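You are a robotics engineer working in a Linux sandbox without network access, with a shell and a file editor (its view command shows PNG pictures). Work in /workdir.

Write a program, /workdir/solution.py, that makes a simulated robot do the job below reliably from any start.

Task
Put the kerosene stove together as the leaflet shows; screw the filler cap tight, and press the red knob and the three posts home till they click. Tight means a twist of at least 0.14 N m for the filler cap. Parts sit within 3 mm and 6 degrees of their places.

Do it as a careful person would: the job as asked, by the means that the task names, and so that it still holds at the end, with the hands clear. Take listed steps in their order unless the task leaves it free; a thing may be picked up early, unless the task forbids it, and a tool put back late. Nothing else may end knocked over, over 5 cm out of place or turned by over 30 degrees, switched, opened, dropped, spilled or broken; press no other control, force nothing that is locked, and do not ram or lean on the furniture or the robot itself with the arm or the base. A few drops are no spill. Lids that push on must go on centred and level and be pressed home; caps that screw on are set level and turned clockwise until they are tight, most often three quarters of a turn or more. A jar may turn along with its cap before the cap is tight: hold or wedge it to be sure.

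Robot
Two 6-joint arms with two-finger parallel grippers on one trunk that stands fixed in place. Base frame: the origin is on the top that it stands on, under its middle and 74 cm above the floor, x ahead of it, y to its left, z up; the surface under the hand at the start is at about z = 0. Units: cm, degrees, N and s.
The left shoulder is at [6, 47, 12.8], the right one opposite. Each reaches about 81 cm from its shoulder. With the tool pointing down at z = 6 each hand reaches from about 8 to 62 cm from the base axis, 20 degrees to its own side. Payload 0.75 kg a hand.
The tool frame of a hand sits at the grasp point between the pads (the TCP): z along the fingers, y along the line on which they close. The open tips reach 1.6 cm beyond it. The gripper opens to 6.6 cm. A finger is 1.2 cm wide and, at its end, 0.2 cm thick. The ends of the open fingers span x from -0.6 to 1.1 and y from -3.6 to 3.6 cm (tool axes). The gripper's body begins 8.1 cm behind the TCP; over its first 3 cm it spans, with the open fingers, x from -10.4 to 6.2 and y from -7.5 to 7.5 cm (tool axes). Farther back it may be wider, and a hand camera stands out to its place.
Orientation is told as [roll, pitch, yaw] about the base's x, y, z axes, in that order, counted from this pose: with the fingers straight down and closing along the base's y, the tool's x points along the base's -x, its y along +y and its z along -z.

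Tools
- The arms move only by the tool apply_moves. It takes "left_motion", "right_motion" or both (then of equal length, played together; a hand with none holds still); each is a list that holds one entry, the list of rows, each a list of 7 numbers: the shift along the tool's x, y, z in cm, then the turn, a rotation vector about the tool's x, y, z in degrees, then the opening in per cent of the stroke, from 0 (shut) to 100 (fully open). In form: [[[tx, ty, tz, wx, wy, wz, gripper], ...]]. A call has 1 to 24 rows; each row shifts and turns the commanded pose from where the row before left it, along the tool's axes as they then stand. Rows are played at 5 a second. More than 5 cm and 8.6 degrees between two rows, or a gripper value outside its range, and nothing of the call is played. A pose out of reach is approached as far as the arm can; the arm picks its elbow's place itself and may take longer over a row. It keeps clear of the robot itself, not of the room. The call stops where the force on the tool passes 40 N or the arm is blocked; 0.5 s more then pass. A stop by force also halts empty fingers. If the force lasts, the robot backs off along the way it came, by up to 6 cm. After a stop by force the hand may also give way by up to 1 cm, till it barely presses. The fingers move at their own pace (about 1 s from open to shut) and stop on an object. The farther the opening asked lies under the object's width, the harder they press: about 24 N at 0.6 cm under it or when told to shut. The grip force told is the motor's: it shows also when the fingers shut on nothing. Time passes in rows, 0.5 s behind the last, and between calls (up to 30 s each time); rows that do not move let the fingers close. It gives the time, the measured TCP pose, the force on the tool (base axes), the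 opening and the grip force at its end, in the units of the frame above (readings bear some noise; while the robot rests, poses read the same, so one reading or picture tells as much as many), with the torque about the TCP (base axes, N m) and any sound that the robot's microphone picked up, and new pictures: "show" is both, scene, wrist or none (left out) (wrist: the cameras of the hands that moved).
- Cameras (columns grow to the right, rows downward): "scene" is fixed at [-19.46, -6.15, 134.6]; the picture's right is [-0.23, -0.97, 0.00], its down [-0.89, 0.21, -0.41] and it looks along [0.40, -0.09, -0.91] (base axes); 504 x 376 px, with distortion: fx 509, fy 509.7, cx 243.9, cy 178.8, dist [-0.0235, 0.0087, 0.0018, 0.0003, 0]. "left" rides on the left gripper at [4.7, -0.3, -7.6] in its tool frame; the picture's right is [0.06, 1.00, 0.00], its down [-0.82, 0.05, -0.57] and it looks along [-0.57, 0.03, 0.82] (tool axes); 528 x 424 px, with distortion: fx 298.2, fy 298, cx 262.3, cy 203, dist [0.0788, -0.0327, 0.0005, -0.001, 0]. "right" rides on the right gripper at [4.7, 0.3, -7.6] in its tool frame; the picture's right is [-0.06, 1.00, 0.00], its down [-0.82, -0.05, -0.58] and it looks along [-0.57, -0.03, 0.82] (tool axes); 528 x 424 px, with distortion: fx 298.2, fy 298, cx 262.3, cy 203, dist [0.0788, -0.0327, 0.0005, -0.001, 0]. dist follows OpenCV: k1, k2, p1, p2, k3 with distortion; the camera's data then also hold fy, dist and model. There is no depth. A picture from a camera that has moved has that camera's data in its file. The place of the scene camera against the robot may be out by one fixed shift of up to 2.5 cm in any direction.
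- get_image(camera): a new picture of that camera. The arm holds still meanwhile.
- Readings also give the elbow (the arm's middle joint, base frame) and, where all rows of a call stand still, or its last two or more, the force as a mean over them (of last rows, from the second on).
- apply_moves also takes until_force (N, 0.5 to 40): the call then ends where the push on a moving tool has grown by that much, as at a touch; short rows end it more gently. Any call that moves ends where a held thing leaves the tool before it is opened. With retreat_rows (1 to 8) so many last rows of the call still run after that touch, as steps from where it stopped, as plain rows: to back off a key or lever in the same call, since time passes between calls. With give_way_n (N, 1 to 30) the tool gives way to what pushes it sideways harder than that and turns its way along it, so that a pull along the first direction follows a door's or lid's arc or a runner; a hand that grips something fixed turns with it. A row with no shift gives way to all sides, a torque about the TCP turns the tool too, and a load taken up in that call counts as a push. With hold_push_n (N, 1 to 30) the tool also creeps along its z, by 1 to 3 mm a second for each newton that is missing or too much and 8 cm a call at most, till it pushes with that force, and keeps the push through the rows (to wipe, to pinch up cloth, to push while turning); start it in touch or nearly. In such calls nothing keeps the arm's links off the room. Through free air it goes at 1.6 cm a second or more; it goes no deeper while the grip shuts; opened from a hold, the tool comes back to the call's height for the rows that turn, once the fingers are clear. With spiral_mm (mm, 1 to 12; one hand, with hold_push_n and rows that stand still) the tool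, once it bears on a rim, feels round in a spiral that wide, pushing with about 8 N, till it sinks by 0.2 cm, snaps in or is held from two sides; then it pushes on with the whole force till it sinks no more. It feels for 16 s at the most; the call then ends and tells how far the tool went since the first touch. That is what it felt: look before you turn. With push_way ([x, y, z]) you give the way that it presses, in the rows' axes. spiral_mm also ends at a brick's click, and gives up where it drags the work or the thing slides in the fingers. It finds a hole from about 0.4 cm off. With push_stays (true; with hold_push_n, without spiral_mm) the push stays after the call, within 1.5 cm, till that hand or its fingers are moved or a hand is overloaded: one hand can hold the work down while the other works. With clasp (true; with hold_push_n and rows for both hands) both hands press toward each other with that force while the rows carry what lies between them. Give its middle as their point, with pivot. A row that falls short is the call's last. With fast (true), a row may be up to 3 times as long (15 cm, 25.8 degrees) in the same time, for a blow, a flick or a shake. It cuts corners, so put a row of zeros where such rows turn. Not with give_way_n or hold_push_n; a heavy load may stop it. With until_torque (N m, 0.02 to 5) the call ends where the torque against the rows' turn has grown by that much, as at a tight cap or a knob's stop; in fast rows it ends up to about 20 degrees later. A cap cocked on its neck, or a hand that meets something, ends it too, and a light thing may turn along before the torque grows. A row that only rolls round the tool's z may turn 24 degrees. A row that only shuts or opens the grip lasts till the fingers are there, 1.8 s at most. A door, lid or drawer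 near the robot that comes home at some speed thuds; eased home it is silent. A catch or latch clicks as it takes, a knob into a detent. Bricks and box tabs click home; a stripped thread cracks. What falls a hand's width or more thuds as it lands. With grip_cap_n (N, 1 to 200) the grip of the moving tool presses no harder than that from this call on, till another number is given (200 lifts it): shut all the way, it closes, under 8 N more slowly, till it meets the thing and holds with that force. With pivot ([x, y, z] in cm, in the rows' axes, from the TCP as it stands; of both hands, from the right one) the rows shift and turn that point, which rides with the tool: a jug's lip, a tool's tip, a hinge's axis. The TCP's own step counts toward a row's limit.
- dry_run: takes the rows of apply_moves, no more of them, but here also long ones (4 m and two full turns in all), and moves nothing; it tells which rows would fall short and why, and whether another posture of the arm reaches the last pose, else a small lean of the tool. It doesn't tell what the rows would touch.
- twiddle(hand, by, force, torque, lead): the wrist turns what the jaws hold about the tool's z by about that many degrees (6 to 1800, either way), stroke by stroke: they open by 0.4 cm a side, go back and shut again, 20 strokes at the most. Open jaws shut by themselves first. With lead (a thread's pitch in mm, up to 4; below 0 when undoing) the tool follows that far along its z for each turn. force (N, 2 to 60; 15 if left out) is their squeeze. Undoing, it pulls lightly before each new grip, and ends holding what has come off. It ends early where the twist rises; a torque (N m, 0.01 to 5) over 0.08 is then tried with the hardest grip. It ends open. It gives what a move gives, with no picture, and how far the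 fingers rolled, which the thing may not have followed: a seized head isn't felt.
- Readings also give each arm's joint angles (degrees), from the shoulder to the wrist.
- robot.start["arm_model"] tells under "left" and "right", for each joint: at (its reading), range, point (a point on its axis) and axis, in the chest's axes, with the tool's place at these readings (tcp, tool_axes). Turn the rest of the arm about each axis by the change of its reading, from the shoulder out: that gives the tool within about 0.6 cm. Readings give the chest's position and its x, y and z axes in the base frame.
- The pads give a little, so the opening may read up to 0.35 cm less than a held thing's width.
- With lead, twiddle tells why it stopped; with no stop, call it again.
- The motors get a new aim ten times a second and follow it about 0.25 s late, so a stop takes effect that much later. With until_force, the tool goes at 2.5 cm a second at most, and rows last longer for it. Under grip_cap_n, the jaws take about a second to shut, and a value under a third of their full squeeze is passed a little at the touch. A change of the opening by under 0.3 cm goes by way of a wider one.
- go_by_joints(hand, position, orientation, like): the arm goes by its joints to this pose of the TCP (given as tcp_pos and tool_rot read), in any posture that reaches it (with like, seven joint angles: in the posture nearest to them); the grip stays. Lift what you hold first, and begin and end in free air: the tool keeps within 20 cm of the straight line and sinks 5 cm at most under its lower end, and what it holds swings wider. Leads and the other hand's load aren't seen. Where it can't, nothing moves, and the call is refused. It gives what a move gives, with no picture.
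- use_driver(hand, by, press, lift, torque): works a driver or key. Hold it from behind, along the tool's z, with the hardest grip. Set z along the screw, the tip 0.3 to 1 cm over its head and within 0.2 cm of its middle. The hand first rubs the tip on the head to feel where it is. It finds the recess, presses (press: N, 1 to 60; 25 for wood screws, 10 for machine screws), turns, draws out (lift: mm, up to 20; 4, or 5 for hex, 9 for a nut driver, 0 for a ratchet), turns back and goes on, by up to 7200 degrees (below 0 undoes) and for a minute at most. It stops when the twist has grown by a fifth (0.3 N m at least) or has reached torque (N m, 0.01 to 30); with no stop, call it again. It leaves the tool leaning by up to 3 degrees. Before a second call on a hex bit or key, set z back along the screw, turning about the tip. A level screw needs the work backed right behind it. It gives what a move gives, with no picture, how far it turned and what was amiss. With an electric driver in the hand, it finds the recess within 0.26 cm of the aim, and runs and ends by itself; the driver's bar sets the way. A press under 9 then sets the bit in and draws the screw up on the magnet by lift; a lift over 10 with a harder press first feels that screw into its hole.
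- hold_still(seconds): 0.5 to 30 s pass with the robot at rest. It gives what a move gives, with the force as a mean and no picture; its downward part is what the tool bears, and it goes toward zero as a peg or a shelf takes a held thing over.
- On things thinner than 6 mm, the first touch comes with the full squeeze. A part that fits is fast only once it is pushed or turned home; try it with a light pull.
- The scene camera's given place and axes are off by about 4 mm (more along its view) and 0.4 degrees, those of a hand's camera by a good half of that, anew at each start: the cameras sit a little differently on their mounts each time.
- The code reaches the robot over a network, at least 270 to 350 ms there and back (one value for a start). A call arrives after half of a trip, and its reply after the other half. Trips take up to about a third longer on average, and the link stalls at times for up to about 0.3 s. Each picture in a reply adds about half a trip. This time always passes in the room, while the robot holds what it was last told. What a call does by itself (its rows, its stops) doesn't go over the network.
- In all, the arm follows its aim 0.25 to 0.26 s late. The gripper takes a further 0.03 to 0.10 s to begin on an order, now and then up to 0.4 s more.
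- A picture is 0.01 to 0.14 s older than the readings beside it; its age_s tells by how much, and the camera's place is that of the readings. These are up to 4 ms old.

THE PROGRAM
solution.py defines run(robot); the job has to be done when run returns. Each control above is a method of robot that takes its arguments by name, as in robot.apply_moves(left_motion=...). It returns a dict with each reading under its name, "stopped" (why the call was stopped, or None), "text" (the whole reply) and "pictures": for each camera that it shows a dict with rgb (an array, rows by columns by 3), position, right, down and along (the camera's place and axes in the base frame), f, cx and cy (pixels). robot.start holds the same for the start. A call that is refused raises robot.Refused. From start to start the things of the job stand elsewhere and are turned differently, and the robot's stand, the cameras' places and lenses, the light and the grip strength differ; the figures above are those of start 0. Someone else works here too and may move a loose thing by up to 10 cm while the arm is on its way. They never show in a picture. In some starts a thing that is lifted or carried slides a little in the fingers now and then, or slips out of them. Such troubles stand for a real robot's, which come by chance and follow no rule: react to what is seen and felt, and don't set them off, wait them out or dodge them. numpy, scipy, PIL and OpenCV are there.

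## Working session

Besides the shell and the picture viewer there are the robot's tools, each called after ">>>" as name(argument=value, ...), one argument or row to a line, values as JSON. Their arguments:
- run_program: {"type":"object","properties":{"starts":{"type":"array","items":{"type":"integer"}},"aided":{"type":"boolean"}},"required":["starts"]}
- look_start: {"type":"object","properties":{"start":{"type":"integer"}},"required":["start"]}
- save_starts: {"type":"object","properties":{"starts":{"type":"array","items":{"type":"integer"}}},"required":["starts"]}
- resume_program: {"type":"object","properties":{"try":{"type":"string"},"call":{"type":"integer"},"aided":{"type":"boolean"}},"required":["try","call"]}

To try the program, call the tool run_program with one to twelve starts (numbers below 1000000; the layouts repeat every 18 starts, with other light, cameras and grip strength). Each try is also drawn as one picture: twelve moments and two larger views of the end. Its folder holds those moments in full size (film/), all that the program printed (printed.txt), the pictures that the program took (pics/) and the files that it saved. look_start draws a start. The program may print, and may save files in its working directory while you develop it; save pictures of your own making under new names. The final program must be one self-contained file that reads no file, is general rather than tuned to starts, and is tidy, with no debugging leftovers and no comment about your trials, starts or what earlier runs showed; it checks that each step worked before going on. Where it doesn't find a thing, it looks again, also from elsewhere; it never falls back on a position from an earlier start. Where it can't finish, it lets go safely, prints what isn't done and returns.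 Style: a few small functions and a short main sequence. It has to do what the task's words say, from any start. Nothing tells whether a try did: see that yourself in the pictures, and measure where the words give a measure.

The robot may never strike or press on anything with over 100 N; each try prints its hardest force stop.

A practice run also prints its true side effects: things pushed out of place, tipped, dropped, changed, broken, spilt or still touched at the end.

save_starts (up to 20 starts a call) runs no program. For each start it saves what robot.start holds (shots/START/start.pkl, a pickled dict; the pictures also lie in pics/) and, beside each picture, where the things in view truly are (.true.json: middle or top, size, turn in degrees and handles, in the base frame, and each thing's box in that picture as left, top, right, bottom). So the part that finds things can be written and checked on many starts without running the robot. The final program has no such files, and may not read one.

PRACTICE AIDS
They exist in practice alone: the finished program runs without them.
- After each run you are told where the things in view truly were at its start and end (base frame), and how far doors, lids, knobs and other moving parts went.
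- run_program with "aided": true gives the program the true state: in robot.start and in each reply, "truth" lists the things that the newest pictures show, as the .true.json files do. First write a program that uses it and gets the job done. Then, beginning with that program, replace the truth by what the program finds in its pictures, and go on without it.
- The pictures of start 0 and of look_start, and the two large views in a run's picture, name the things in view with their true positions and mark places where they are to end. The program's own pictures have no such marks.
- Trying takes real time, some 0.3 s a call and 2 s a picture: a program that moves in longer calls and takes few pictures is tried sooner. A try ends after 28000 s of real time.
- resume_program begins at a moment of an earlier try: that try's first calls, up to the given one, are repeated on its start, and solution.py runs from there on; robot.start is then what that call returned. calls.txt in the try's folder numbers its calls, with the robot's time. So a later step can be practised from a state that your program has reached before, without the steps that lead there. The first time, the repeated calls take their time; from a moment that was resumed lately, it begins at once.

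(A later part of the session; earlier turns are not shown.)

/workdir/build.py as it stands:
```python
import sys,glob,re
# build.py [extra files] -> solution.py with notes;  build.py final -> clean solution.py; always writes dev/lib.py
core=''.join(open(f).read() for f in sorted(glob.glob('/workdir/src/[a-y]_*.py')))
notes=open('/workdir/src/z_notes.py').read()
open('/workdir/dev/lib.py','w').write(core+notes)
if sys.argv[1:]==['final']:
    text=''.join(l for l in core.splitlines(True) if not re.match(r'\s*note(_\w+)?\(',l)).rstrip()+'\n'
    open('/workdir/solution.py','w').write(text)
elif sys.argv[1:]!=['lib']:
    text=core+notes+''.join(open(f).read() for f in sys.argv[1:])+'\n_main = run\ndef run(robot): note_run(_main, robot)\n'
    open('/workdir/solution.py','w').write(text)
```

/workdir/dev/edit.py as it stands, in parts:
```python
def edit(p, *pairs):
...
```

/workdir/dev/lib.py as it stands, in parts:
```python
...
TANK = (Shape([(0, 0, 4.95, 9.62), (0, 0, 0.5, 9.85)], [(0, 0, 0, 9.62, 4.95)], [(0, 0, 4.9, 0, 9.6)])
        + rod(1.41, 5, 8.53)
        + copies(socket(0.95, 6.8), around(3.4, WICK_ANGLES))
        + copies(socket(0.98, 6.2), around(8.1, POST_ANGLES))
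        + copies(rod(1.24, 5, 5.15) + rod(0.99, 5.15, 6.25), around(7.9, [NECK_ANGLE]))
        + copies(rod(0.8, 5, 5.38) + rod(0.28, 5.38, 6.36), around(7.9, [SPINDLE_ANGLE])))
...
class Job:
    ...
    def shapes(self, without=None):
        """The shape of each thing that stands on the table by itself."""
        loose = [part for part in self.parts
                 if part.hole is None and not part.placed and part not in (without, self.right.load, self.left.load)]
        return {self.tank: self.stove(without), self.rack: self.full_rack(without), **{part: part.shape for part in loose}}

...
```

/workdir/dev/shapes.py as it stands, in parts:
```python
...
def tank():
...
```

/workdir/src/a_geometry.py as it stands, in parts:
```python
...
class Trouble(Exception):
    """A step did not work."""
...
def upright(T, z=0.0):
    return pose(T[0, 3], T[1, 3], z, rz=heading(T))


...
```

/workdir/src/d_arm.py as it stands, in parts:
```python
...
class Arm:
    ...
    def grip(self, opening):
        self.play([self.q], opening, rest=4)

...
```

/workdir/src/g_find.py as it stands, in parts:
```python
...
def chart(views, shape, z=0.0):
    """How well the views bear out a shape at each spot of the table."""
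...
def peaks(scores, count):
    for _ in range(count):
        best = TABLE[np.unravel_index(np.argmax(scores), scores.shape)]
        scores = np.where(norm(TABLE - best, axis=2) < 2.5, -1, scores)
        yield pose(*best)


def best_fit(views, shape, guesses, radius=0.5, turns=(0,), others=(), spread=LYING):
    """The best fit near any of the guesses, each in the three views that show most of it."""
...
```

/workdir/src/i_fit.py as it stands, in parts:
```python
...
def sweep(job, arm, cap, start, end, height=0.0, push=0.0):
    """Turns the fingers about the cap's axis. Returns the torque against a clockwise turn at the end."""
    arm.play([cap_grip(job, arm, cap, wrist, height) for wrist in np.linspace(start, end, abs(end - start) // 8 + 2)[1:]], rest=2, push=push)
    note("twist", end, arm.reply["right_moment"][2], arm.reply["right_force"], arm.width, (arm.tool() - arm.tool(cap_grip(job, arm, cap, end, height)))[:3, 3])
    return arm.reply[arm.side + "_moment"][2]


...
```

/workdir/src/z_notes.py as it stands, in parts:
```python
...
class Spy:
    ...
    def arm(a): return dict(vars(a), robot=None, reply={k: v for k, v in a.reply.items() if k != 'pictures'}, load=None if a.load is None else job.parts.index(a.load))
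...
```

```bash
cd /workdir && cat src/g_find.py src/h_handle.py
```

```text
# ---------------------------------------------------------------- finding things

CLEAR = 0.36    # the least score of a fit that is believed
FREE = (1.5, 1.5, 1.5, 4, 4, 4)
LOOKOUTS = ([(waist, -3, 83, 0, 121, 0) for waist in (-20, 0, 20, 40, 60, 80)]
            + [(waist, 23, 52, 0, 111, 0) for waist in (75, 60, 45, 20, -10)])
STANDPOINTS = [(30, -40, -10, 0), (27, 10, -15, -15), (30, 30, 20, 15), (26, 0, 0, 10),
               (27, 80, 0, -18), (26, 60, 25, 0), (26, -30, 25, 0), (27, -75, 5, 18)]
TABLE = np.stack(np.meshgrid(np.arange(6, 62, 0.5), np.arange(-76, 36, 0.5), [0], indexing="ij"), -1)[:, :, 0]


def camera_at(arm, target, distance, azimuth, lean, roll=0.0):
    """The tool's pose from which the camera sees a point, just beyond the fingertips. Azimuth 0 leans to the shoulder."""
    x, y = np.subtract(target[:2], arm.points[0, :2])
    T = pose(*target, rz=np.degrees(np.arctan2(y, x)) + azimuth) @ pose(ry=-lean) @ pose(rx=roll) @ DOWN
    return T @ pose(*(distance * np.array([0.42, 0, -0.91]) - (4.7, 0, -7.6)))


def adjust(arm, thing, sightings):
    """Finds the arm's errors, and the pose of a thing, that best explain the sightings. Returns what is left over."""
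    scale = np.r_[[1.5] * 6, [0.3] * 3, [2.0] * 3, 3, 3, 10]
    floor = np.diag(np.square([0.03, 0.03, 0.05, 0.12, 0.12, 0.12]))
    roots = [np.linalg.cholesky(inv(inv(weight + 1e-3 * np.eye(6)) + floor)).T for _, _, weight in sightings]

    def place(x):
        return thing.pose @ pose(x[12], x[13], rz=x[14])

    def misses(y):
        x = y * scale
        seen = [root @ between(arm.hand(q, x[:12]) @ arm.camera_mount @ T, place(x)) for (q, T, _), root in zip(sightings, roots)]
        return np.r_[np.ravel(seen), y]
    found = least_squares(misses, np.r_[arm.errors, 0, 0, 0] / scale, loss="soft_l1", f_scale=2)
    arm.errors, thing.pose = found.x[:12] * scale[:12], place(found.x * scale)
    note("adjust", arm.errors, thing.pose[:2, 3], heading(thing.pose), "rms", np.sqrt(np.mean(found.fun[:-15] ** 2)))
    return np.sqrt(np.mean(found.fun[:-15] ** 2))


def calibrate(job, arm, thing):
    """Looks at a thing from several sides to learn how far the arm truly is from its readings."""
    shape, sightings, arm.errors, misses = job.shapes()[thing], [], np.zeros(12), 0
    for standpoint in STANDPOINTS:
        with suppress(Trouble):
            go(job, arm, arm.solve(camera_at(arm, apply(thing.pose, (0, 0, 5)), *standpoint)))
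            view = arm.look()
            found = search([view], shape, thing.pose, 6 if len(sightings) < 2 else 3, (-6, -2, 2, 6), spread=FREE)
            found = fit([view], shape, found.pose, FREE)
            note_view(f"cal {found.score:.2f}", view, (shape, found.pose))
            if found.score > 0.4:
                sightings.append((view.q, inv(view.pose) @ found.pose, found.weight))
                misses = adjust(arm, thing, sightings)
    if misses > 1.5 or len(sightings) < (6 if thing is job.tank else 2):
        arm.errors, thing.lost = np.zeros(12), True
        raise Trouble(f"the {thing.name} has moved or was not seen clearly")
    arm.calibrated = True


def chart(views, shape, z=0.0):
    """How well the views bear out a shape at each spot of the table."""
    def score(tile):
        middle = tile.mean((0, 1))
        seeing = [view for view in views if view.share(tile[::9, ::9]) > 0]
        return support(seeing, shape, raised(pose(*middle), z), (tile - middle).reshape(-1, 3), pitch=1).reshape(tile.shape[:2])
    return np.block([[score(tile) for tile in np.split(strip, 8, axis=1)] for strip in np.split(TABLE, 4)])


def peaks(scores, count):
    for _ in range(count):
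        best = TABLE[np.unravel_index(np.argmax(scores), scores.shape)]
        scores = np.where(norm(TABLE - best, axis=2) < 2.5, -1, scores)
        yield pose(*best)


def best_fit(views, shape, guesses, radius=0.5, turns=(0,), others=(), spread=LYING):
    """The best fit near any of the guesses, each in the three views that show most of it."""
    fits = [search(sorted(views, key=lambda view: -view.share(apply(T, shape.surface())))[:3], shape, T, radius, turns, others, spread)
            for T in guesses]
    merits = [found.score * support(views, shape, found.pose, np.zeros((1, 3)), others)[0] for found in fits]
    note("   fits", [(round(float(f.score), 2), round(float(m), 3), *f.pose[:2, 3].round().astype(int).tolist()) for f, m in zip(fits, merits)])
    return upright(fits[np.argmax(merits)].pose) if max(merits, default=0) > 0.085 else None


def redness(views, points, percentile=50):
    """The ratio of red to green that the views show at some points."""
    colours = np.vstack([(0, 0, 0), *(view.rgb[v, u][shown] for view in views for v, u, shown in [view.lookup(view.pixels(points))])])
    return np.percentile((colours[:, 0] + 10) / (colours[:, 1] + 10), percentile)


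def find(job, views, part, shape):
    """Searches the whole table for a part, with bare wood round it, where nothing else is known to stand."""
    scores, (radius, top), wood = chart(views, shape), shape.size(), redness(views, TABLE[20:70:4, 30:170:4])
    for other, T in job.things(part) + [(rod(9, 0, 16), pose(*arm.points[0])) for arm in (job.right, job.left)]:
        scores[norm((TABLE - T[:3, 3])[..., :2], axis=2) < min(other.size()[0], 9) + 0.8 * radius] = -1
    guesses = [T for T in peaks(scores, 3 if radius > 6 else 10)
               if redness(views, apply(T, rod(radius + 2, 0, 0).surface())) > 0.9 * wood
               and (redness(views, apply(T, grid(0.6, 0.3) + (0, 0, top)), 75) > 1.45 * wood) == (part.name == "knob")]
    return best_fit(views, shape, guesses[:5], turns=range(0, part.symmetry or 1, 5), others=job.things(part))


def find_rack(job, views):
    """Searches for the pattern in which the tubes and posts stand."""
    parts = [part for part in job.parts if part.hole is not None]
    charts, options = {name: chart(views, shape, 0.5) for name, shape in {part.name: part.shape for part in parts}.items()}, []
    for angle in range(0, 360, 3):
        steps = [np.rint(-2 * (pose(rz=angle) @ part.hole)[:2, 3]).astype(int) for part in parts]
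        scores = sum(np.roll(charts[part.name], step, axis=(0, 1)) for part, step in zip(parts, steps))
        options.append((scores.max(), next(peaks(scores, 1)) @ pose(rz=angle)))
    options.sort(key=lambda option: -option[0])
    return best_fit(views, job.full_rack(), [T for _, T in options[:4]])


def look_round(job, arm, offset):
    """Pictures of the whole table, from the lookouts shifted by some joint angles."""
    views = []
    for angles in LOOKOUTS:
        if travel(job, arm, np.add(angles, offset)):
            views.append(arm.look())
            if arm.load:
                views[-1].mask_shape(arm.load.shape, arm.load_pose())
    return views


def calibrate_on_tank(job, arm, views):
    sightings = (best_fit([view], TANK, peaks(chart([view], TANK), 1), 1, range(0, 360, 5), spread=FREE)
                 for view in sorted(views, key=lambda view: -view.share(grid(12, 2) + (33, -22, 5))))
    job.tank.pose = next((T for T in sightings if T is not None), None)
    if job.tank.pose is None:
        raise Trouble("the tank was not found")
    calibrate(job, arm, job.tank)
    for view in views:
        view.pose = arm.hand(view.q) @ arm.camera_mount


def locate_all(job, views):
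    """Checks each thing where it was, then searches for the others, the largest first."""
    shapes = job.shapes()
    for thing, shape in shapes.items():
        found = None if thing.pose is None else best_fit(views, shape, [thing.pose], 1.5, (-4, 0, 4))
        thing.pose, thing.lost = thing.pose if found is None else found, found is None
    for thing, shape in sorted(shapes.items(), key=lambda item: -item[1].size()[0]):
        if thing.lost:
            found = find_rack(job, views) if thing is job.rack else find(job, views, thing, shape)
            thing.pose, thing.lost = thing.pose if found is None else found, found is None
        note("survey", thing.name, None if thing.lost else (thing.pose[:2, 3], round(heading(thing.pose))))


def survey(job):
    """Looks over the table, and again from elsewhere if a thing is missing. The first time, it calibrates the arm."""
    arm, views = job.right, []
    for offset in ((0, 0, 0, 0, 0, 0), (10, 0, 0, 0, -8, 0)):
        views += look_round(job, arm, offset)
        if not arm.calibrated:
            calibrate_on_tank(job, arm, views)
        locate_all(job, views)
        if not any(thing.lost for thing in job.shapes()):
            break
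    note_views(views, *job.things())
    if not job.tank.lost:
        job.fence_in()


# ---------------------------------------------------------------- picking

def backed_off(tool, distance):
    way = np.array([0, 0, 1]) - tool[:3, 2]
    return pose(*distance * way / norm(way)) @ tool


def sight_rack(job, view):
    """Measures the rack. Its pattern repeats, so places farther off are tried too."""
    near, far = (search([view], job.full_rack(), job.rack.pose, radius, (-4, 0, 4)) for radius in (2, 10))
    found = far if far.score > 1.15 * near.score and far.points > near.points / 2 else near
    note("rack", found.score, found.points, between(job.rack.pose, found.pose), "far", far.score)
    job.rack.lost = found.score < 0.28
    if job.rack.lost:
        raise Trouble("the rack is not where it was")
    job.rack.pose = upright(found.pose)
    return found.pose


def sight(job, arm, part):
    """Measures a part from close by."""
    view = arm.look()
    if part.hole is not None:
        rack = sight_rack(job, view)
        guess = rack @ part.hole @ pose(rz=heading(part.pose) - heading(rack))
        found = fit([view], part.shape, guess, (0.05, 0.05, 0.03, 1.5, 1.5, 0.1), [(job.full_rack(part), rack)])
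    else:
        spread = LYING if part.pose[2, 3] < 1 else (0.5, 0.5, 0.3, 2, 2, 3)
        found = search([view], part.shape, part.pose, 2.5, (-8, -4, 0, 4, 8) if part.symmetry else (0,), job.things(part), spread)
    note("found", found.score, found.points, between(part.pose, found.pose))
    note_view(f"pre {part.name} {found.score:.2f}", view, (part.shape, found.pose), *job.things(part)[:2])
    moved, part.pose, part.lost = norm((found.pose - part.pose)[:3, 3]), found.pose, found.score < CLEAR
    if part.lost or moved > 2:
        raise Trouble(f"the {part.name} is not where it was")


def grasp(job, arm, part, options):
    """Takes a part with the first of the grips that the robot can get to, and lifts it."""
    for cost, grip, start in options[:8]:
        goal = arm.solve(backed_off(start @ grip, 6))
        note("grasp", part.name, "cost", cost, "lean", 180 - tilt(grip), "heading", heading(start), start[:3, 3])
        if travel(job, arm, goal, beyond=arm.straight(raised(start @ grip, -0.3), 3, goal)):
            break
    else:
        raise Trouble(f"the {part.name} is out of reach")
    part.pose = start
    sight(job, arm, part)
    tool = part.pose @ grip
    arm.line(backed_off(tool, 3), opening=gape(part))
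    arm.learn_sag(arm.solve(backed_off(tool, 3), arm.q))
    arm.line(tool, pace=1)
    note("at grip", between(tool, arm.tool()))
    held = inv(arm.tool()) @ part.pose
    arm.grip(0)
    note("closed", arm.width, arm.reply[arm.side + "_grip_force"], "moved", between(inv(held), inv(part.pose) @ arm.tool()))
    if not arm.holds(part):
        arm.grip(gape(part))
        raise Trouble(f"the fingers missed the {part.name}")
    arm.load, arm.held = part, pose(y=-(held @ grip @ PAD)[1, 3]) @ held
    part.hole = None
    arm.line(raised(arm.tool(), 4), pace=1.5)


def measure_load(arm, view, others=()):
    """Finds from a picture how the part sits in the fingers, also after it has slid or swung."""
    part, tool, pivot = arm.load, arm.tool(), inv(arm.held) @ PAD
    spread, fits = np.array([0.15, 0.08, 0.15, 1.5, 3, 2]), []
    for drop, swing in product((0, 0.4, 0.8), (0, -6, 6, -14, 14)):
        start = raised(tool @ PAD @ pose(ry=swing) @ inv(PAD) @ arm.held, -drop)
        found = fit([view], part.shape, start, spread, others, pivot=pivot, reaches=(6, 4, 3, 2, 1.5, 1, 1))
        fits.append((found.score * (0.85 if fits else 1), found))
        if fits[0][0] > 0.55:
            break
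    found = max(fits, key=lambda option: option[0])[1]
    note("load", found.score, found.points, between(PAD, inv(tool) @ found.pose @ pivot), "first", fits[0][0])
    arm.held = inv(tool) @ found.pose


def release(arm):
    """Opens the fingers, and draws them up and back to where the camera sees the part."""
    part, tool = arm.load, arm.tool()
    part.pose, arm.load = arm.load_pose(), None
    arm.grip(part.width + 0.7)
    arm.line(raised(arm.tool(), 3.2))
    arm.line(backed_off(tool, 7), opening=STROKE)


def set_down(job, arm, place):
    """Stands the held part on the table."""
    place = turns(job, arm, arm.load, place, inv(arm.held), gape(arm.load))[0][1]
    go(job, arm, arm.solve(raised(place, 4) @ inv(arm.held)))
    measure_load(arm, arm.look())
    arm.line(raised(place, 0.8) @ inv(arm.held))
    for height in np.arange(0.3, -1.3, -0.3):
        arm.line(raised(place, height) @ inv(arm.held))
        note("set down", height, arm.load_pose()[2, 3], arm.reply[arm.side + "_force"])
        if arm.reply[arm.side + "_force"][2] > 5:
            break
    part = arm.load
    release(arm)
    part.pose = upright(part.pose)


def free_spots(job, part, arm):
    """Places on the table with room for a part, those first that this arm and the right arm reach best."""
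    spots, obstacles = TABLE[::4, ::4].reshape(-1, 3), job.obstacles(part)
    room = np.array([norm(obstacles[:, :2] - spot[:2], axis=1).min() for spot in spots]) - part.shape.size()[0]
    reach = [norm(spots[:, :2] - hand.points[0, :2], axis=1) for hand in (job.right, arm)]
    cost = np.maximum(reach[0] - 45, 0) ** 2 + np.maximum(reach[1] - 50, 0) ** 2 + 15 * np.maximum(9 - room, 0) ** 2
    return [pose(*spots[i]) for i in np.argsort(cost) if room[i] > 3 and 15 < spots[i, 0] < 52 and -60 < spots[i, 1] < 20]


def pass_over(job, part):
    """The left arm stands a part where the right arm can take it."""
    arm = job.left
    go(job, job.right, PARKED)
    if not arm.calibrated:
        calibrate(job, arm, job.rack)
    for spot in free_spots(job, part, arm)[:12:3]:
        options = grip_options(job, arm, part, spot)
        note("spot", spot[:2, 3], [option[0] for option in options[:1]])
        if options:
            grasp(job, arm, part, options)
            set_down(job, arm, spot)
            break
    go(job, arm, PARKED)


def fetch(job, part):
    """Gets a part into the right hand."""
    if part.hole is not None:
        part.pose = job.rack.pose @ part.hole
    seat = job.tank.pose @ part.seat
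    options = grip_options(job, job.right, part, seat)
    if part.hole is None and norm(part.pose[:2, 3] - job.right.points[0, :2]) > 58 and not (options and options[0][0] < 7):
        pass_over(job, part)
        options = grip_options(job, job.right, part, seat)
    grasp(job, job.right, part, options)
```

```bash
cd /workdir && cat src/i_fit.py src/z_notes.py
```

```text
# ---------------------------------------------------------------- fitting

TIGHT = 0.14    # N m


def find_stove(job, view, part, at):
    """The pose of the stove as a picture shows it beside a part that stands or hangs at a pose."""
    stove, others, spread = job.stove(part), [(part.shape, at)], (0.2, 0.2, 0.08, 0.15, 0.15, 0.7)
    found = fit([view], stove, job.tank.pose, spread, others)
    if found.points < 80:
        return job.tank.pose
    moved = search([view], stove, job.tank.pose, 2, (0,) if found.score > 0.4 else (-6, -3, 0, 3, 6), others, spread)
    found = moved if moved.score > 1.15 * found.score else found
    note("stove", found.score, found.points, between(job.tank.pose, found.pose))
    note_view(f"{part.name} {found.score:.2f} {found.points}", view, (part.shape, at), (stove, found.pose))
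    job.tank.lost = found.score < 0.3
    if job.tank.lost:
        raise Trouble("the stove is not where it was")
    job.tank.pose = upright(found.pose)
    return found.pose


def trim(arm, seat):
    """Brings the held part over its seat by the wrist alone, whose joints have the least friction."""
    def miss(q):
        now = arm.tool(q) @ arm.held
        return np.r_[(seat - now)[:2, 3], 0.05 * between(now, seat)[5]]
    for _ in range(4):
        note("trim", miss(arm.q), "tilt", between(seat, arm.load_pose())[3:5], "z", (arm.load_pose() - seat)[2, 3])
        if norm(miss(arm.q)) < 0.06:
            break
        slopes = np.transpose([miss(arm.q) - miss(arm.q + step) for step in np.eye(6)[3:]])
        step = np.linalg.solve(slopes.T @ slopes + 1e-4 * np.eye(3), slopes.T @ miss(arm.q))
        arm.play([arm.q + np.r_[0, 0, 0, np.clip(0.8 * step, -2, 2)]])


def bring_over(job, arm):
    """Carries the held part over the stove. Returns its seat in the tank's frame, turned as it will go on."""
    part = arm.load
    for cost, seat in turns(job, arm, part, job.tank.pose @ part.seat, inv(arm.held), part.width + 0.7)[:6]:
        local, above = inv(job.tank.pose) @ seat, pose(z=headroom(job, part))
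        with suppress(OutOfReach):
            if part.name == "plate" and travel(job, arm, arm.solve(raised(above @ seat, 4) @ inv(arm.held) @ pose(9))):
                find_stove(job, arm.look(), part, arm.load_pose())
            if cost < np.inf and travel(job, arm, arm.solve(above @ job.tank.pose @ local @ inv(arm.held))):
                return local
    raise Trouble(f"the {part.name} cannot be brought to its seat")


def hover(job, arm):
    """Brings the held part, level and centred, to just above its seat. Returns the seat."""
    part, local = arm.load, bring_over(job, arm)
    for gap in (2.0, 0.45, 0.45, 0.45):
        view = arm.look()
        measure_load(arm, view, [(job.stove(), job.tank.pose)])
        seat = find_stove(job, view, part, arm.load_pose()) @ local
        seat = upright(seat, seat[2, 3])
        miss = between(raised(seat, part.depth + 0.45), arm.load_pose())
        if (abs(miss) < (0.35, 0.35, 0.35, 1.2, 1.2, 2)).all():
            break
        goal = raised(seat, part.depth + gap) @ inv(arm.held)
        arm.line(goal)
        arm.learn_sag(arm.solve(goal, arm.q))
    trim(arm, seat)
    return seat


def lower(arm, seat, height, push=0.0):
    """Takes the held part straight down to a height over its seat. Returns the height at which it is held up, if it is."""
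    arm.line(pose(*(raised(seat, height) - arm.load_pose())[:3, 3]) @ arm.tool(), pace=0.4, push=push)
    note("lower", height, push, "rel", between(seat, arm.load_pose()), "F", arm.reply["right_force"], "w", arm.width)
    return (arm.load_pose() - seat)[2, 3] if arm.reply[arm.side + "_force"][2] > 4.5 else -np.inf


def put_on(job, arm):
    """Seats the held part and lets go of it."""
    part = arm.load
    seat = hover(job, arm)
    if part.depth > 0.8 and lower(arm, seat, part.depth - 0.55) > part.depth - 0.35:
        raise Trouble(f"the {part.name} has caught on a rim")
    if part.clicks:
        arm.heard = ""
        lower(arm, seat, 0, push=4)
        for force in range(8, 27, 3):
            if "snap" not in arm.heard:
                arm.press(force)
        if "snap" not in arm.heard:
            raise Trouble(f"the {part.name} has not clicked")
    else:
        if part.depth > 0.8:
            lower(arm, seat, 0.3)
            trim(arm, seat)
        if lower(arm, seat, -0.1, push=1) > 0.33:
            raise Trouble(f"the {part.name} has not gone home")
    part.seat, part.placed = inv(job.tank.pose) @ upright(seat, part.seat[2, 3]), True
    release(arm)


def is_seated(job, view, part):
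    """Measures a part that should stand in its seat."""
    stove = find_stove(job, view, part, job.tank.pose @ part.seat)
    seat = stove @ part.seat
    found = fit([view], part.shape, seat, (0.15, 0.15, 0.3, 2, 2, 2), [(job.stove(part), stove)], reaches=(8, 6, 4, 3, 2, 1, 1))
    miss = between(seat, found.pose)
    note("check", found.score, found.points, miss)
    note_view(f"check {found.score:.2f}", view, (part.shape, found.pose), (job.stove(part), stove))
    part.pose, part.lost = found.pose, found.score < 0.3
    return not part.lost and norm(miss[:2]) < 0.25 and miss[2] < 0.35 and norm(miss[3:5]) < 3


def check(job, arm, part):
    """Looks whether a part stands in its seat, from other sides too if it doesn't seem to."""
    for azimuth in (None, -45, 45):
        if azimuth:
            with suppress(Trouble):
                go(job, arm, arm.solve(camera_at(arm, apply(job.tank.pose @ part.seat, (0, 0, part.level)), 18, azimuth, 10)))
        if is_seated(job, arm.look(), part):
            note_truth(arm, part)
            return
    note_truth(arm, part)
    part.placed = False
    raise Trouble(f"the {part.name} does not sit in its place")


def cap_grip(job, arm, cap, wrist, height=0.0):
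    """The joint angles at which the fingers are round the cap, with the wrist turned about so far."""
    middle = apply(job.tank.pose @ cap.seat, (0, 0, cap.level - min(cap.turned / 2000, 0.4) + height))
    x, y = middle[:2] - arm.points[0, :2]
    return arm.solve(pose(*middle, rz=np.degrees(np.arctan2(y, x)) - wrist) @ DOWN @ inv(PAD))


def sweep(job, arm, cap, start, end, height=0.0, push=0.0):
    """Turns the fingers about the cap's axis. Returns the torque against a clockwise turn at the end."""
    arm.play([cap_grip(job, arm, cap, wrist, height) for wrist in np.linspace(start, end, abs(end - start) // 8 + 2)[1:]], rest=2, push=push)
    note("twist", end, arm.reply["right_moment"][2], arm.reply["right_force"], arm.width, (arm.tool() - arm.tool(cap_grip(job, arm, cap, end, height)))[:3, 3])
    return arm.reply[arm.side + "_moment"][2]


def stroke(job, arm, cap, friction):
    """Grips the cap and turns it, step by step. Returns whether it has stood fast while the fingers slid round it."""
    arm.play([cap_grip(job, arm, cap, -140)], opening=0, rest=4)
    fast = []
    for wrist in range(-102, 165, 38):
        fast.append(sweep(job, arm, cap, wrist - 38, wrist, push=3) > friction + TIGHT)
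        cap.turned += 38 * (not any(fast))
        if sum(fast[-3:]) == 2:
            break
    if sum(fast[-3:]) == 2 and cap.turned < 200:
        sweep(job, arm, cap, wrist, -165)
        cap.turned, cap.placed, cap.pose = 0, False, job.tank.pose @ cap.seat
        raise Trouble("the cap has jammed")
    arm.grip(cap.width + 1.4)
    if sum(fast[-3:]) < 2:
        sweep(job, arm, cap, wrist, -140)
    return sum(fast[-3:]) == 2


def screw_tight(job, arm, cap):
    go(job, arm, cap_grip(job, arm, cap, -165, 3))
    friction = np.mean([sweep(job, arm, cap, wrist, wrist + 8, 3) for wrist in (-164, -156, -148)])
    arm.line(arm.tool(cap_grip(job, arm, cap, -140)), pace=0.8, opening=cap.width + 1.4)
    tight = any(stroke(job, arm, cap, friction) for _ in range(8))
    arm.line(raised(arm.tool(), 6), opening=STROKE)
    if not tight:
        raise Trouble("the cap has not come tight")
    cap.seat[2, 3] = 5.3
    check(job, arm, cap)


# ---------------------------------------------------------------- the job

def draw_back(job):
    """Lifts the hands out of whatever they were doing, and parks the left one."""
    for arm in (job.right, job.left):
        with suppress(Trouble):
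            if arm.tool()[2, 3] < 22:
                arm.line(raised(arm.tool(), 4), pace=1)
            if not arm.load:
                arm.grip(STROKE)
    go(job, job.left, PARKED)


def missing(job, part):
    return [thing for thing in job.shapes() if thing.lost and thing in (job.tank, job.rack, part)]


def assemble(job, part):
    """Fits one part, trying again when a step has not worked."""
    arm = job.right
    for tries_left in range(6, -1, -1):
        try:
            if missing(job, part):
                survey(job)
            if missing(job, part):
                raise Trouble(f"the {missing(job, part)[0].name} was not found")
            if not part.placed:
                if not arm.load:
                    fetch(job, part)
                put_on(job, arm)
            check(job, arm, part)
            if part.name == "cap":
                screw_tight(job, arm, part)
            return
        except Trouble as trouble:
            note("TROUBLE", trouble)
            if not tries_left:
                raise
            draw_back(job)


def run(robot):
    job = Job(robot)
    to_do = list(job.parts)
    try:
        go(job, job.left, PARKED)
        while to_do:
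            note_checkpoint(job, to_do[0].name)
            assemble(job, to_do[0])
            to_do.pop(0)
    except (Trouble, robot.Refused) as trouble:
        print(f"Stopped: {trouble}. Not fitted: {', '.join(part.name for part in to_do)}.")
    with suppress(Trouble, robot.Refused):
        go(job, job.right, PARKED)
# ---- development only
import os, pickle, time, traceback
np.set_printoptions(precision=2, suppress=True, linewidth=220)
_LOG = []; _STATE = dict(n=0, clock=0.0, file=None, calls=0)
def note(*words):
    if _STATE['file'] is None: _STATE['file'] = open('log.txt', 'w')
    print(f"[{_STATE['calls']} {_STATE['clock']:.0f}]", *[round(float(w), 2) if isinstance(w, (float, np.floating)) else w for w in words], file=_STATE['file'], flush=True)
def overlay(view, items, scale=2, others=()):
    im = (255 * (view.rgb[..., ::-1] / 255.) ** .7)
    im = cv2.resize((im * np.where(view.free, 1, .75)[..., None]).astype(np.uint8), None, fx=scale, fy=scale, interpolation=cv2.INTER_CUBIC)
    for k, (shape, T) in enumerate(items):
        uv = view.pixels(view.outline(shape, T, [*others, *[i for j, i in enumerate(items) if j != k]])[0]); uv = uv[view.lookup(uv)[2]]
        for u, v in uv: cv2.circle(im, (int(((u + .5) * scale - .5) * 16), int(((v + .5) * scale - .5) * 16)), 13, [(0, 0, 255), (255, 0, 255), (255, 255, 0), (0, 255, 255)][k % 4], -1, cv2.LINE_AA, 4)
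    return np.ascontiguousarray(im[::-1, ::-1]) if view.rgb.shape[1] == 528 else im
def note_view(name, view, *items, others=()):
    os.makedirs('ov', exist_ok=True); _STATE['n'] += 1
    im = overlay(view, items, others=others); cv2.putText(im, f"{_STATE['n']} {name}", (5, 25), 0, .9, (0, 255, 255), 2)
    cv2.imwrite(f"ov/{_STATE['n']:03d}.jpg", im, [cv2.IMWRITE_JPEG_QUALITY, 88]); note('view', _STATE['n'], name)
    _LOG.append(dict(view=name, n=_STATE['n'], call=_STATE['calls'], pose=view.pose, free=np.packbits(view.free), items=[T for _, T in items]))
def note_data(name, **data): _LOG.append(dict(data=name, call=_STATE['calls'], **data))
class Spy:
    def __init__(s, robot): s.robot, s.start, s.Refused = robot, robot.start, robot.Refused; _LOG.append(dict(start=robot.start))
    def __getattr__(s, name):
        def call(**kw):
            r = getattr(s.robot, name)(**kw); _STATE['calls'] += 1; _STATE['clock'] = r.get('clock', _STATE['clock'])
            _LOG.append(dict(call=_STATE['calls'], name=name, kw=kw, r={k: ({c: {a: b for a, b in p.items() if a != 'rgb'} for c, p in v.items()} if k == 'pictures' else v) for k, v in r.items()}))
            extra = [l for l in r['text'].split('\n') if l and not l.startswith(('clock', 'left_', 'right_', 'chest', 'right joints', 'left joints'))]
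            if extra and name != 'get_image' and r['text'] != 'every row is in reach': note('  >>', name, ' | '.join(extra)[:600])
            return r
        return call
def note_run(main, robot):
    t, c = time.time(), time.process_time()
    try: main(Spy(robot))
    except Exception: note(traceback.format_exc()); print(traceback.format_exc()[-600:])
    finally:
        note('real', time.time() - t, 'cpu', time.process_time() - c); pickle.dump(_LOG, open('log.pkl', 'wb'))
def note_play(arm, rows, path):
    if len(path): note("   play", len(rows), "miss", arm.q - path[-1], "cm", (arm.forward(arm.q) - arm.forward(path[-1]))[:3, 3], "w", arm.width, "F", arm.reply[arm.side + "_force"])
def note_views(views, *items):
    for v in views: note_view('survey', v, *items)
def note_checkpoint(job, name):
    os.makedirs('cp', exist_ok=True)
    def arm(a): return dict(vars(a), robot=None, reply={k: v for k, v in a.reply.items() if k != 'pictures'}, load=None if a.load is None else job.parts.index(a.load))
    state = {k: ([dict(vars(p), shape=None) for p in v] if k == 'parts' else dict(vars(v), shape=None) if isinstance(v, Part) else arm(v) if isinstance(v, Arm) else v) for k, v in vars(job).items()}
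    pickle.dump(state, open(f"cp/{_STATE['calls']}.pkl", 'wb')); note('CHECKPOINT', _STATE['calls'], name)
def restore(robot, path):
    state = pickle.load(open(path, 'rb')); job = Job.__new__(Job); vars(job).update(state)
    job.tank, job.rack, job.parts = Part('tank', TANK, symmetry=360), Part('rack', RACK), all_parts()
    for side in ('right', 'left'):
        a = Arm.__new__(Arm); vars(a).update(state[side]); a.robot = robot; setattr(job, side, a)
        if a.load is not None: a.load = job.parts[a.load]
    for p, d in zip([job.tank, job.rack, *job.parts], [state['tank'], state['rack'], *state['parts']]):
        p.pose, p.hole, p.placed, p.seat, p.lost, p.turned = d['pose'], d['hole'], d.get('placed', d.get('fitted')), d['seat'], d.get('lost', d['pose'] is None), d.get('turned', 0)
    if 'far' not in state: job.far = job.side = 0
    return job
def note_truth(arm, part, look=False):
    if 'truth' not in arm.robot.start: return
    if look: arm.look()
    T = arm.reply.get('truth') or []
    note('truth', [(t['name'], *t['centre'][:2], t['foot_top_z'][0], t['tilt'], t['yaw']) for t in T if 'tank' in t['name'] or (part.name in t['name'] and (part.pose is None or norm(np.subtract(t['centre'][:2], part.pose[:2, 3])) < 3))])
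```

```bash
cd /workdir && cat dev/edit.py && cat > /tmp/e1.py <<'EOF'
import sys; sys.path.insert(0,'dev')
from edit import edit
edit('src/i_fit.py',
("""    if sum(fast[-3:]) == 2 and cap.turned < 200:
        sweep(job, arm, cap, wrist, -165)
        cap.turned, cap.placed, cap.pose = 0, False, job.tank.pose @ cap.seat
        raise Trouble("the cap has jammed")
    arm.grip(cap.width + 1.4)
    if sum(fast[-3:]) < 2:
        sweep(job, arm, cap, wrist, -140)
    return sum(fast[-3:]) == 2
""","""    stands = sum(fast[-3:]) == 2
    if stands and cap.turned < 200:
        sweep(job, arm, cap, wrist, -165)
        arm.grip(cap.width + 1.4)
        cap.turned, cap.placed, cap.pose = 0, False, job.tank.pose @ cap.seat
        raise Trouble("the cap has jammed")
    arm.grip(cap.width + 1.4)
    if not stands:
        sweep(job, arm, cap, wrist, -140)
    return stands
"""),
("""    return [thing for thing in job.shapes() if thing.lost and thing in (job.tank, job.rack, part)]
""","""    return [thing for thing in job.shapes() if thing.lost and thing in (job.tank, part if part.hole is None else job.rack)]
"""))
edit('src/g_find.py',
("""    return upright(fits[np.argmax(merits)].pose) if max(merits, default=0) > 0.085 else None
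""","""    return upright(fits[np.argmax(merits)].pose, guesses[0][2, 3]) if max(merits, default=0) > 0.085 else None
"""),
("best_fit([view], TANK, peaks(chart([view], TANK), 1), 1,","best_fit([view], TANK, list(peaks(chart([view], TANK), 1)), 1,"),
("""    parts = [part for part in job.parts if part.hole is not None]
    charts""","""    parts = [part for part in job.parts if part.hole is not None]
    if not parts:
        return None
    charts"""))
EOF
python3 /tmp/e1.py && python3 build.py && python3 -c "import solution"; ls runs | tail -3
```

```text
def edit(p, *pairs):
    p='/workdir/src/'+p; s=open(p).read()
    for a,b in pairs:
        if isinstance(a,tuple):
            i=s.index(a[0]); j=s.index(a[1],i) if a[1] else len(s); s=s[:i]+b+s[j:]
        else:
            assert s.count(a)==1,(p,a,s.count(a)); s=s.replace(a,b)
    open(p,'w').write(s)
012_start41
012_start42
012_start43Traceback (most recent call last):
  File "/tmp/e1.py", line 3, in <module>
    edit('src/i_fit.py',
    ~~~~^^^^^^^^^^^^^^^^
    ("""    if sum(fast[-3:]) == 2 and cap.turned < 200:
    ^^^^^^^^^^^^^^^^^^^^^^^^^^^^^^^^^^^^^^^^^^^^^^^^^^^^
    ...<19 lines>...
    ""","""    return [thing for thing in job.shapes() if thing.lost and thing in (job.tank, part if part.hole is None else job.rack)]
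    ^^^^^^^^^^^^^^^^^^^^^^^^^^^^^^^^^^^^^^^^^^^^^^^^^^^^^^^^^^^^^^^^^^^^^^^^^^^^^^^^^^^^^^^^^^^^^^^^^^^^^^^^^^^^^^^^^^^^^^^^^^^^^^^^^^
    """))
    ^^^^^
  File "/workdir/dev/edit.py", line 2, in edit
    p='/workdir/src/'+p; s=open(p).read()
                           ~~~~^^^
FileNotFoundError: [Errno 2] No such file or directory: '/workdir/src/src/i_fit.py'
```

```bash
cd /workdir && sed -i "s#edit('src/#edit('#" /tmp/e1.py && python3 /tmp/e1.py && python3 build.py && python3 -c "import solution"; python3 -m pyflakes solution.py 2>&1 | head
```

```text
python3.13: No module named pyflakes
```

>>> run_program(
  starts=[44,45,46,47,48,49],
  aided=true,
)

```text
start 44: the program ran to its end; ended at 1267 s after 669 calls; force stops 0; side effects: none; picture: runs/013_start44/film.png
truly, at the start (base frame, cm): stove tank middle [32.8, -23.7, 4.3], turned -91.0 degrees; wick tube middle [21.1, 11.3, 3.1], turned 85.0 degrees; wick tube middle [20.6, 6.3, 3.1], turned 85.0 degrees; wick tube middle [20.2, 1.3, 3.1], turned 85.0 degrees; wick tube middle [19.8, -3.7, 3.1], turned 85.0 degrees; wick tube middle [25.1, 5.9, 3.1], turned 85.0 degrees; wick tube middle [24.7, 0.9, 3.1], turned 85.0 degrees; burner plate middle [45.9, -4.4, 1.0], turned -87.0 degrees; narrow sleeve middle [42.1, 8.9, 3.6], turned 117.0 degrees; wide sleeve middle [45.6, -61.5, 3.6], turned 80.0 degrees; heat shield middle [22.6, -56.0, 3.0], turned 75.0 degrees; flame spreader middle [49.6, -26.7, 1.2], turned 107.0 degrees; pot ring middle [39.5, -45.0, 1.2], turned -90.0 degrees; steel post middle [30.4, 9.0, 7.2], turned 85.0 degrees; steel post middle [29.9, 3.0, 7.2], turned 85.0 degrees; steel post middle [29.4, -3.0, 7.2], turned 85.0 degrees
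truly, at the end (base frame, cm): stove tank middle [32.8, -23.7, 4.3], turned -90.0 degrees; burner plate middle [32.8, -23.6, 9.6], turned -91.0 degrees; narrow sleeve middle [32.8, -23.5, 12.5], turned 71.0 degrees; wide sleeve middle [32.9, -23.6, 12.5], turned 170.0 degrees; heat shield middle [32.9, -23.6, 11.9], turned 179.0 degrees; flame spreader middle [32.8, -23.6, 16.6], turned 62.0 degrees; pot ring middle [32.7, -23.7, 18.4], turned 30.0 degrees; steel post middle [36.8, -30.7, 11.7], turned 60.0 degrees; steel post middle [24.7, -23.6, 11.7], turned 45.0 degrees; filler cap middle [28.9, -16.8, 6.2], turned 30.0 degrees; wick knob middle [28.8, -30.5, 6.4], turned 108.0 degrees; cinnamon cup middle [40.7, 42.5, 2.0], turned 90.0 degrees; coriander cup middle [32.3, 42.2, 2.0], turned 90.0 degrees; cardamom cup middle [32.7, 34.2, 2.0], turned 90.0 degrees; cup lid middle [41.0, 34.3, 0.6], turned 90.0 degrees; round spice box middle [33.5, 59.0, 1.8], turned -90.0 degrees

start 45: the program ran to its end; ended at 903 s after 510 calls; force stops 0; side effects: none; picture: runs/013_start45/film.png
truly, at the start (base frame, cm): stove tank middle [33.0, -18.0, 4.3], turned -90.0 degrees; wick tube middle [24.0, 12.9, 3.1], turned 79.0 degrees; wick tube middle [23.1, 8.0, 3.1], turned 79.0 degrees; wick tube middle [22.2, 3.1, 3.1], turned 79.0 degrees; wick tube middle [21.3, -1.8, 3.1], turned 79.0 degrees; wick tube middle [27.5, 7.2, 3.1], turned 79.0 degrees; wick tube middle [26.6, 2.2, 3.1], turned 79.0 degrees; burner plate middle [45.0, 0.3, 1.0], turned -87.0 degrees; narrow sleeve middle [44.7, 14.7, 3.6], turned 60.0 degrees; wide sleeve middle [39.9, -57.9, 3.6], turned 78.0 degrees; heat shield middle [22.1, -55.6, 3.0],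 turned 120.0 degrees; flame spreader middle [48.6, -23.6, 1.2], turned 69.0 degrees; pot ring middle [39.5, -40.0, 1.2], turned -90.0 degrees; steel post middle [33.1, 9.7, 7.2], turned 79.0 degrees; steel post middle [32.0, 3.8, 7.2], turned 79.0 degrees; steel post middle [30.9, -2.1, 7.2], turned 79.0 degrees
truly, at the end (base frame, cm): stove tank middle [33.5, -19.2, 4.3], turned -90.0 degrees; wick tube middle [24.0, 12.7, 3.1], turned 80.0 degrees; wick tube middle [29.9, -22.7, 7.6], turned 166.0 degrees; wick tube middle [33.5, -15.7, 7.6], turned -28.0 degrees; wick tube middle [36.4, -17.5, 7.6], turned 45.0 degrees; wick tube middle [27.5, 7.0, 3.1], turned 80.0 degrees; wick tube middle [28.6, -20.2, 7.1], turned -65.0 degrees; burner plate middle [45.0, 0.3, 1.0], turned -87.0 degrees; narrow sleeve middle [44.7, 14.7, 3.6], turned 60.0 degrees; wide sleeve middle [39.9, -57.9, 3.6], turned 78.0 degrees; heat shield middle [22.1, -55.6, 3.0], turned 120.0 degrees; flame spreader middle [48.6, -23.6, 1.2], turned 69.0 degrees; pot ring middle [39.5, -40.0, 1.2], turned -90.0 degrees; steel post middle [33.0, 9.6, 7.2], turned 80.0 degrees; steel post middle [32.0, 3.7, 7.2], turned 80.0 degrees; steel post middle [30.9, -2.2, 7.2], turned 80.0 degrees
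Stopped: the tube was not found. Not fitted: tube, tube, tube, plate, shield, wide sleeve, narrow sleeve, spreader, post, post, post, ring.

start 46: the program ran to its end; ended at 1050 s after 563 calls; force stops 0; side effects: none; picture: runs/013_start46/film.png
truly, at the start (base frame, cm): stove tank middle [33.0, -18.0, 4.3], turned -90.0 degrees; wick tube middle [18.5, 16.3, 3.1], turned 85.0 degrees; wick tube middle [18.0, 11.4, 3.1], turned 85.0 degrees; wick tube middle [17.6, 6.4, 3.1], turned 85.0 degrees; wick tube middle [17.2, 1.4, 3.1], turned 85.0 degrees; wick tube middle [22.5, 11.0, 3.1], turned 85.0 degrees; wick tube middle [22.1, 6.0, 3.1], turned 85.0 degrees; burner plate middle [40.5, 1.3, 1.0], turned -91.0 degrees; narrow sleeve middle [43.8, 16.2, 3.6], turned 86.0 degrees; wide sleeve middle [43.7, -58.9, 3.6], turned 83.0 degrees; heat shield middle [24.8, -54.5, 3.0], turned 98.0 degrees; flame spreader middle [48.8, -16.1, 1.2], turned 59.0 degrees; pot ring middle [44.6, -40.3, 1.2], turned -93.0 degrees; steel post middle [27.8, 14.0, 7.2], turned 85.0 degrees; steel post middle [27.3, 8.0, 7.2], turned 85.0 degrees; steel post middle [26.7, 2.1, 7.2], turned 85.0 degrees
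truly, at the end (base frame, cm): stove tank middle [32.9, -18.1, 4.3], turned -89.0 degrees; burner plate middle [32.9, -18.1, 9.6], turned -150.0 degrees; narrow sleeve middle [32.9, -18.0, 12.5], turned -34.0 degrees; wide sleeve middle [32.9, -18.0, 12.5], turned 173.0 degrees; heat shield middle [32.9, -18.0, 11.9], turned -142.0 degrees; flame spreader middle [32.9, -18.1, 16.6], turned -1.0 degrees; pot ring middle [32.9, -18.0, 18.4], turned 31.0 degrees; steel post middle [37.1, -25.1, 11.7], turned 135.0 degrees; steel post middle [24.8, -18.2, 11.7], turned 46.0 degrees; steel post middle [36.9, -11.0, 11.7], turned 1.0 degrees; filler cap middle [28.9, -11.3, 6.2], turned 50.0 degrees; wick knob middle [29.1, -25.0, 6.4], turned -170.0 degrees; cardamom cup middle [32.7, 39.2, 2.0], turned 90.0 degrees; cup lid middle [41.0, 39.3, 0.6], turned 90.0 degrees; turmeric cup middle [32.1, 31.2, 2.0], turned 90.0 degrees; cup lid middle [40.5, 31.1, 0.6], turned 90.0 degrees

start 47: the program ran to its end; ended at 1256 s after 710 calls; force stops 0; side effects: none; picture: runs/013_start47/film.png
truly, at the start (base frame, cm): stove tank middle [32.8, -18.6, 4.3], turned -88.0 degrees; wick tube middle [24.2, 10.2, 3.1], turned 92.0 degrees; wick tube middle [24.3, 5.2, 3.1], turned 92.0 degrees; wick tube middle [24.6, -4.8, 3.1], turned 92.0 degrees; wick tube middle [28.8, 5.3, 3.1], turned 92.0 degrees; wick tube middle [29.0, 0.3, 3.1], turned 92.0 degrees; burner plate middle [45.2, 0.9, 1.0], turned -94.0 degrees; narrow sleeve middle [42.5, 16.2, 3.6], turned 90.0 degrees; wide sleeve middle [47.1, -58.4, 3.6], turned 106.0 degrees; heat shield middle [23.4, -56.5, 3.0], turned 94.0 degrees; flame spreader middle [48.8, -16.1, 1.2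], turned 80.0 degrees; pot ring middle [39.5, -40.0, 1.2], turned -90.0 degrees; steel post middle [33.7, 8.9, 7.2], turned 92.0 degrees; steel post middle [33.9, 2.9, 7.2], turned 92.0 degrees; steel post middle [34.1, -3.1, 7.2], turned 92.0 degrees; filler cap middle [12.0, -23.4, 0.9], turned 111.0 degrees
truly, at the end (base frame, cm): stove tank middle [33.3, -19.5, 4.3], turned -89.0 degrees; burner plate middle [33.3, -19.5, 9.6], turned -149.0 degrees; narrow sleeve middle [42.5, 16.2, 3.6], turned 90.0 degrees; wide sleeve middle [33.3, -19.5, 12.5], turned 104.0 degrees; heat shield middle [33.4, -19.6, 11.9], turned 167.0 degrees; flame spreader middle [48.8, -16.1, 1.2], turned 80.0 degrees; pot ring middle [39.5, -40.0, 1.2], turned -90.0 degrees; steel post middle [33.6, 8.7, 7.2], turned 93.0 degrees; steel post middle [33.9, 2.7, 7.2], turned 93.0 degrees; steel post middle [34.2, -3.3, 7.2], turned 93.0 degrees; filler cap middle [29.2, -12.8, 6.2], turned 66.0 degrees; wick knob middle [29.5, -26.4, 6.4], turned 138.0 degrees; cup lid middle [40.5, 31.1, 0.6], turned 90.0 degrees; drilled holder middle [29.1, 2.5, 1.1], turned -88.0 degrees; turmeric cup middle [32.1, 31.2, 2.0], turned 90.0 degrees; cup lid middle [41.0, 39.3, 0.6], turned 90.0 degrees
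Stopped: the narrow sleeve is not where it was. Not fitted: narrow sleeve, spreader, post, post, post, ring.

start 48: the program ran to its end; ended at 1050 s after 529 calls; force stops 0; side effects: none; picture: runs/013_start48/film.png
truly, at the start (base frame, cm): stove tank middle [33.0, -28.0, 4.3], turned -90.0 degrees; burner plate middle [43.3, -10.0, 1.0], turned -94.0 degrees; narrow sleeve middle [37.9, 3.1, 3.6], turned 126.0 degrees; wide sleeve middle [41.7, -68.2, 3.6], turned 106.0 degrees; heat shield middle [20.3, -63.4, 3.0], turned 87.0 degrees; flame spreader middle [50.0, -33.9, 1.2], turned 91.0 degrees; pot ring middle [43.0, -50.3, 1.2], turned -88.0 degrees; steel post middle [25.5, 0.2, 7.2], turned 73.0 degrees; steel post middle [23.8, -5.6, 7.2], turned 73.0 degrees; steel post middle [22.0, -11.3, 7.2], turned 73.0 degrees; filler cap middle [22.1, -45.6, 0.9], turned 111.0 degrees; wick knob middle [20.3, -52.0, 1.0], turned 84.0 degrees; cinnamon cup middle [40.7, 37.5, 2.0], turned 90.0 degrees; coriander cup middle [32.3, 37.2, 2.0], turned 90.0 degrees; round spice box middle [33.5, 54.0, 1.8], turned -90.0 degrees; chilli cup middle [24.0, 38.0, 2.0], turned 90.0 degrees
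truly, at the end (base frame, cm): stove tank middle [33.0, -28.0, 4.3], turned -90.0 degrees; burner plate middle [33.0, -27.9, 9.6], turned -91.0 degrees; narrow sleeve middle [32.9, -28.0, 12.5], turned 50.0 degrees; wide sleeve middle [32.9, -28.0, 12.5], turned -166.0 degrees; heat shield middle [32.9, -28.0, 11.9], turned 172.0 degrees; flame spreader middle [32.9, -27.9, 16.6], turned 61.0 degrees; pot ring middle [32.9, -27.9, 18.4], turned 29.0 degrees; steel post middle [37.0, -35.0, 11.7], turned 120.0 degrees; steel post middle [24.9, -27.9, 11.7], turned 1.0 degrees; filler cap middle [29.1, -21.1, 6.2], turned 125.0 degrees; cinnamon cup middle [40.7, 37.5, 2.0], turned 90.0 degrees; round spice box middle [33.5, 54.0, 1.8], turned -90.0 degrees; coriander cup middle [32.3, 37.2, 2.0], turned 90.0 degrees; chilli cup middle [24.0, 38.0, 2.0], turned 90.0 degrees; cardamom cup middle [32.7, 29.2, 2.0], turned 90.0 degrees; leaflet middle [65.8, 54.0, 13.3], turned -90.0 degrees

start 49: the program ran to its end; ended at 1593 s after 902 calls; force stops 0; side effects: none; picture: runs/013_start49/film.png
truly, at the start (base frame, cm): stove tank middle [32.5, -18.5, 4.3], turned -89.0 degrees; wick tube middle [16.0, 13.9, 3.1], turned 76.0 degrees; wick tube middle [14.8, 9.0, 3.1], turned 76.0 degrees; wick tube middle [13.6, 4.2, 3.1], turned 76.0 degrees; wick tube middle [19.2, 7.9, 3.1], turned 76.0 degrees; wick tube middle [18.0, 3.1, 3.1], turned 76.0 degrees; burner plate middle [44.7, -0.5, 1.0], turned -90.0 degrees; narrow sleeve middle [48.8, 11.2, 3.6], turned 127.0 degrees; wide sleeve middle [46.1, -57.4, 3.6], turned 88.0 degrees; heat shield middle [24.3, -55.2, 3.0], turned 105.0 degrees; flame spreader middle [47.5,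 -22.9, 1.2], turned 92.0 degrees; pot ring middle [42.0, -41.0, 1.2], turned -90.0 degrees; steel post middle [24.9, 10.2, 7.2], turned 76.0 degrees; steel post middle [23.4, 4.3, 7.2], turned 76.0 degrees; steel post middle [22.0, -1.5, 7.2], turned 76.0 degrees; filler cap middle [19.7, -35.0, 0.9], turned 75.0 degrees
truly, at the end (base frame, cm): stove tank middle [32.4, -18.8, 4.3], turned -88.0 degrees; wick tube middle [32.3, -15.4, 7.6], turned 62.0 degrees; wick tube middle [35.2, -17.0, 7.6], turned 17.0 degrees; burner plate middle [32.4, -18.8, 9.6], turned -88.0 degrees; narrow sleeve middle [32.3, -18.8, 12.5], turned 17.0 degrees; wide sleeve middle [32.3, -18.9, 12.5], turned 180.0 degrees; heat shield middle [32.5, -18.8, 11.9], turned -163.0 degrees; flame spreader middle [32.3, -18.9, 16.6], turned 38.0 degrees; pot ring middle [32.3, -18.8, 18.4], turned 32.0 degrees; steel post middle [36.7, -25.7, 11.7], turned 123.0 degrees; steel post middle [24.3, -19.1, 11.7], turned 33.0 degrees; steel post middle [36.2, -11.6, 11.7], turned 33.0 degrees; filler cap middle [28.2, -12.1, 6.2], turned 68.0 degrees; cinnamon cup middle [40.7, 47.5, 2.0], turned 90.0 degrees; coriander cup middle [32.3, 47.2, 2.0], turned 90.0 degrees; cardamom cup middle [32.7, 39.2, 2.0], turned 90.0 degrees
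```

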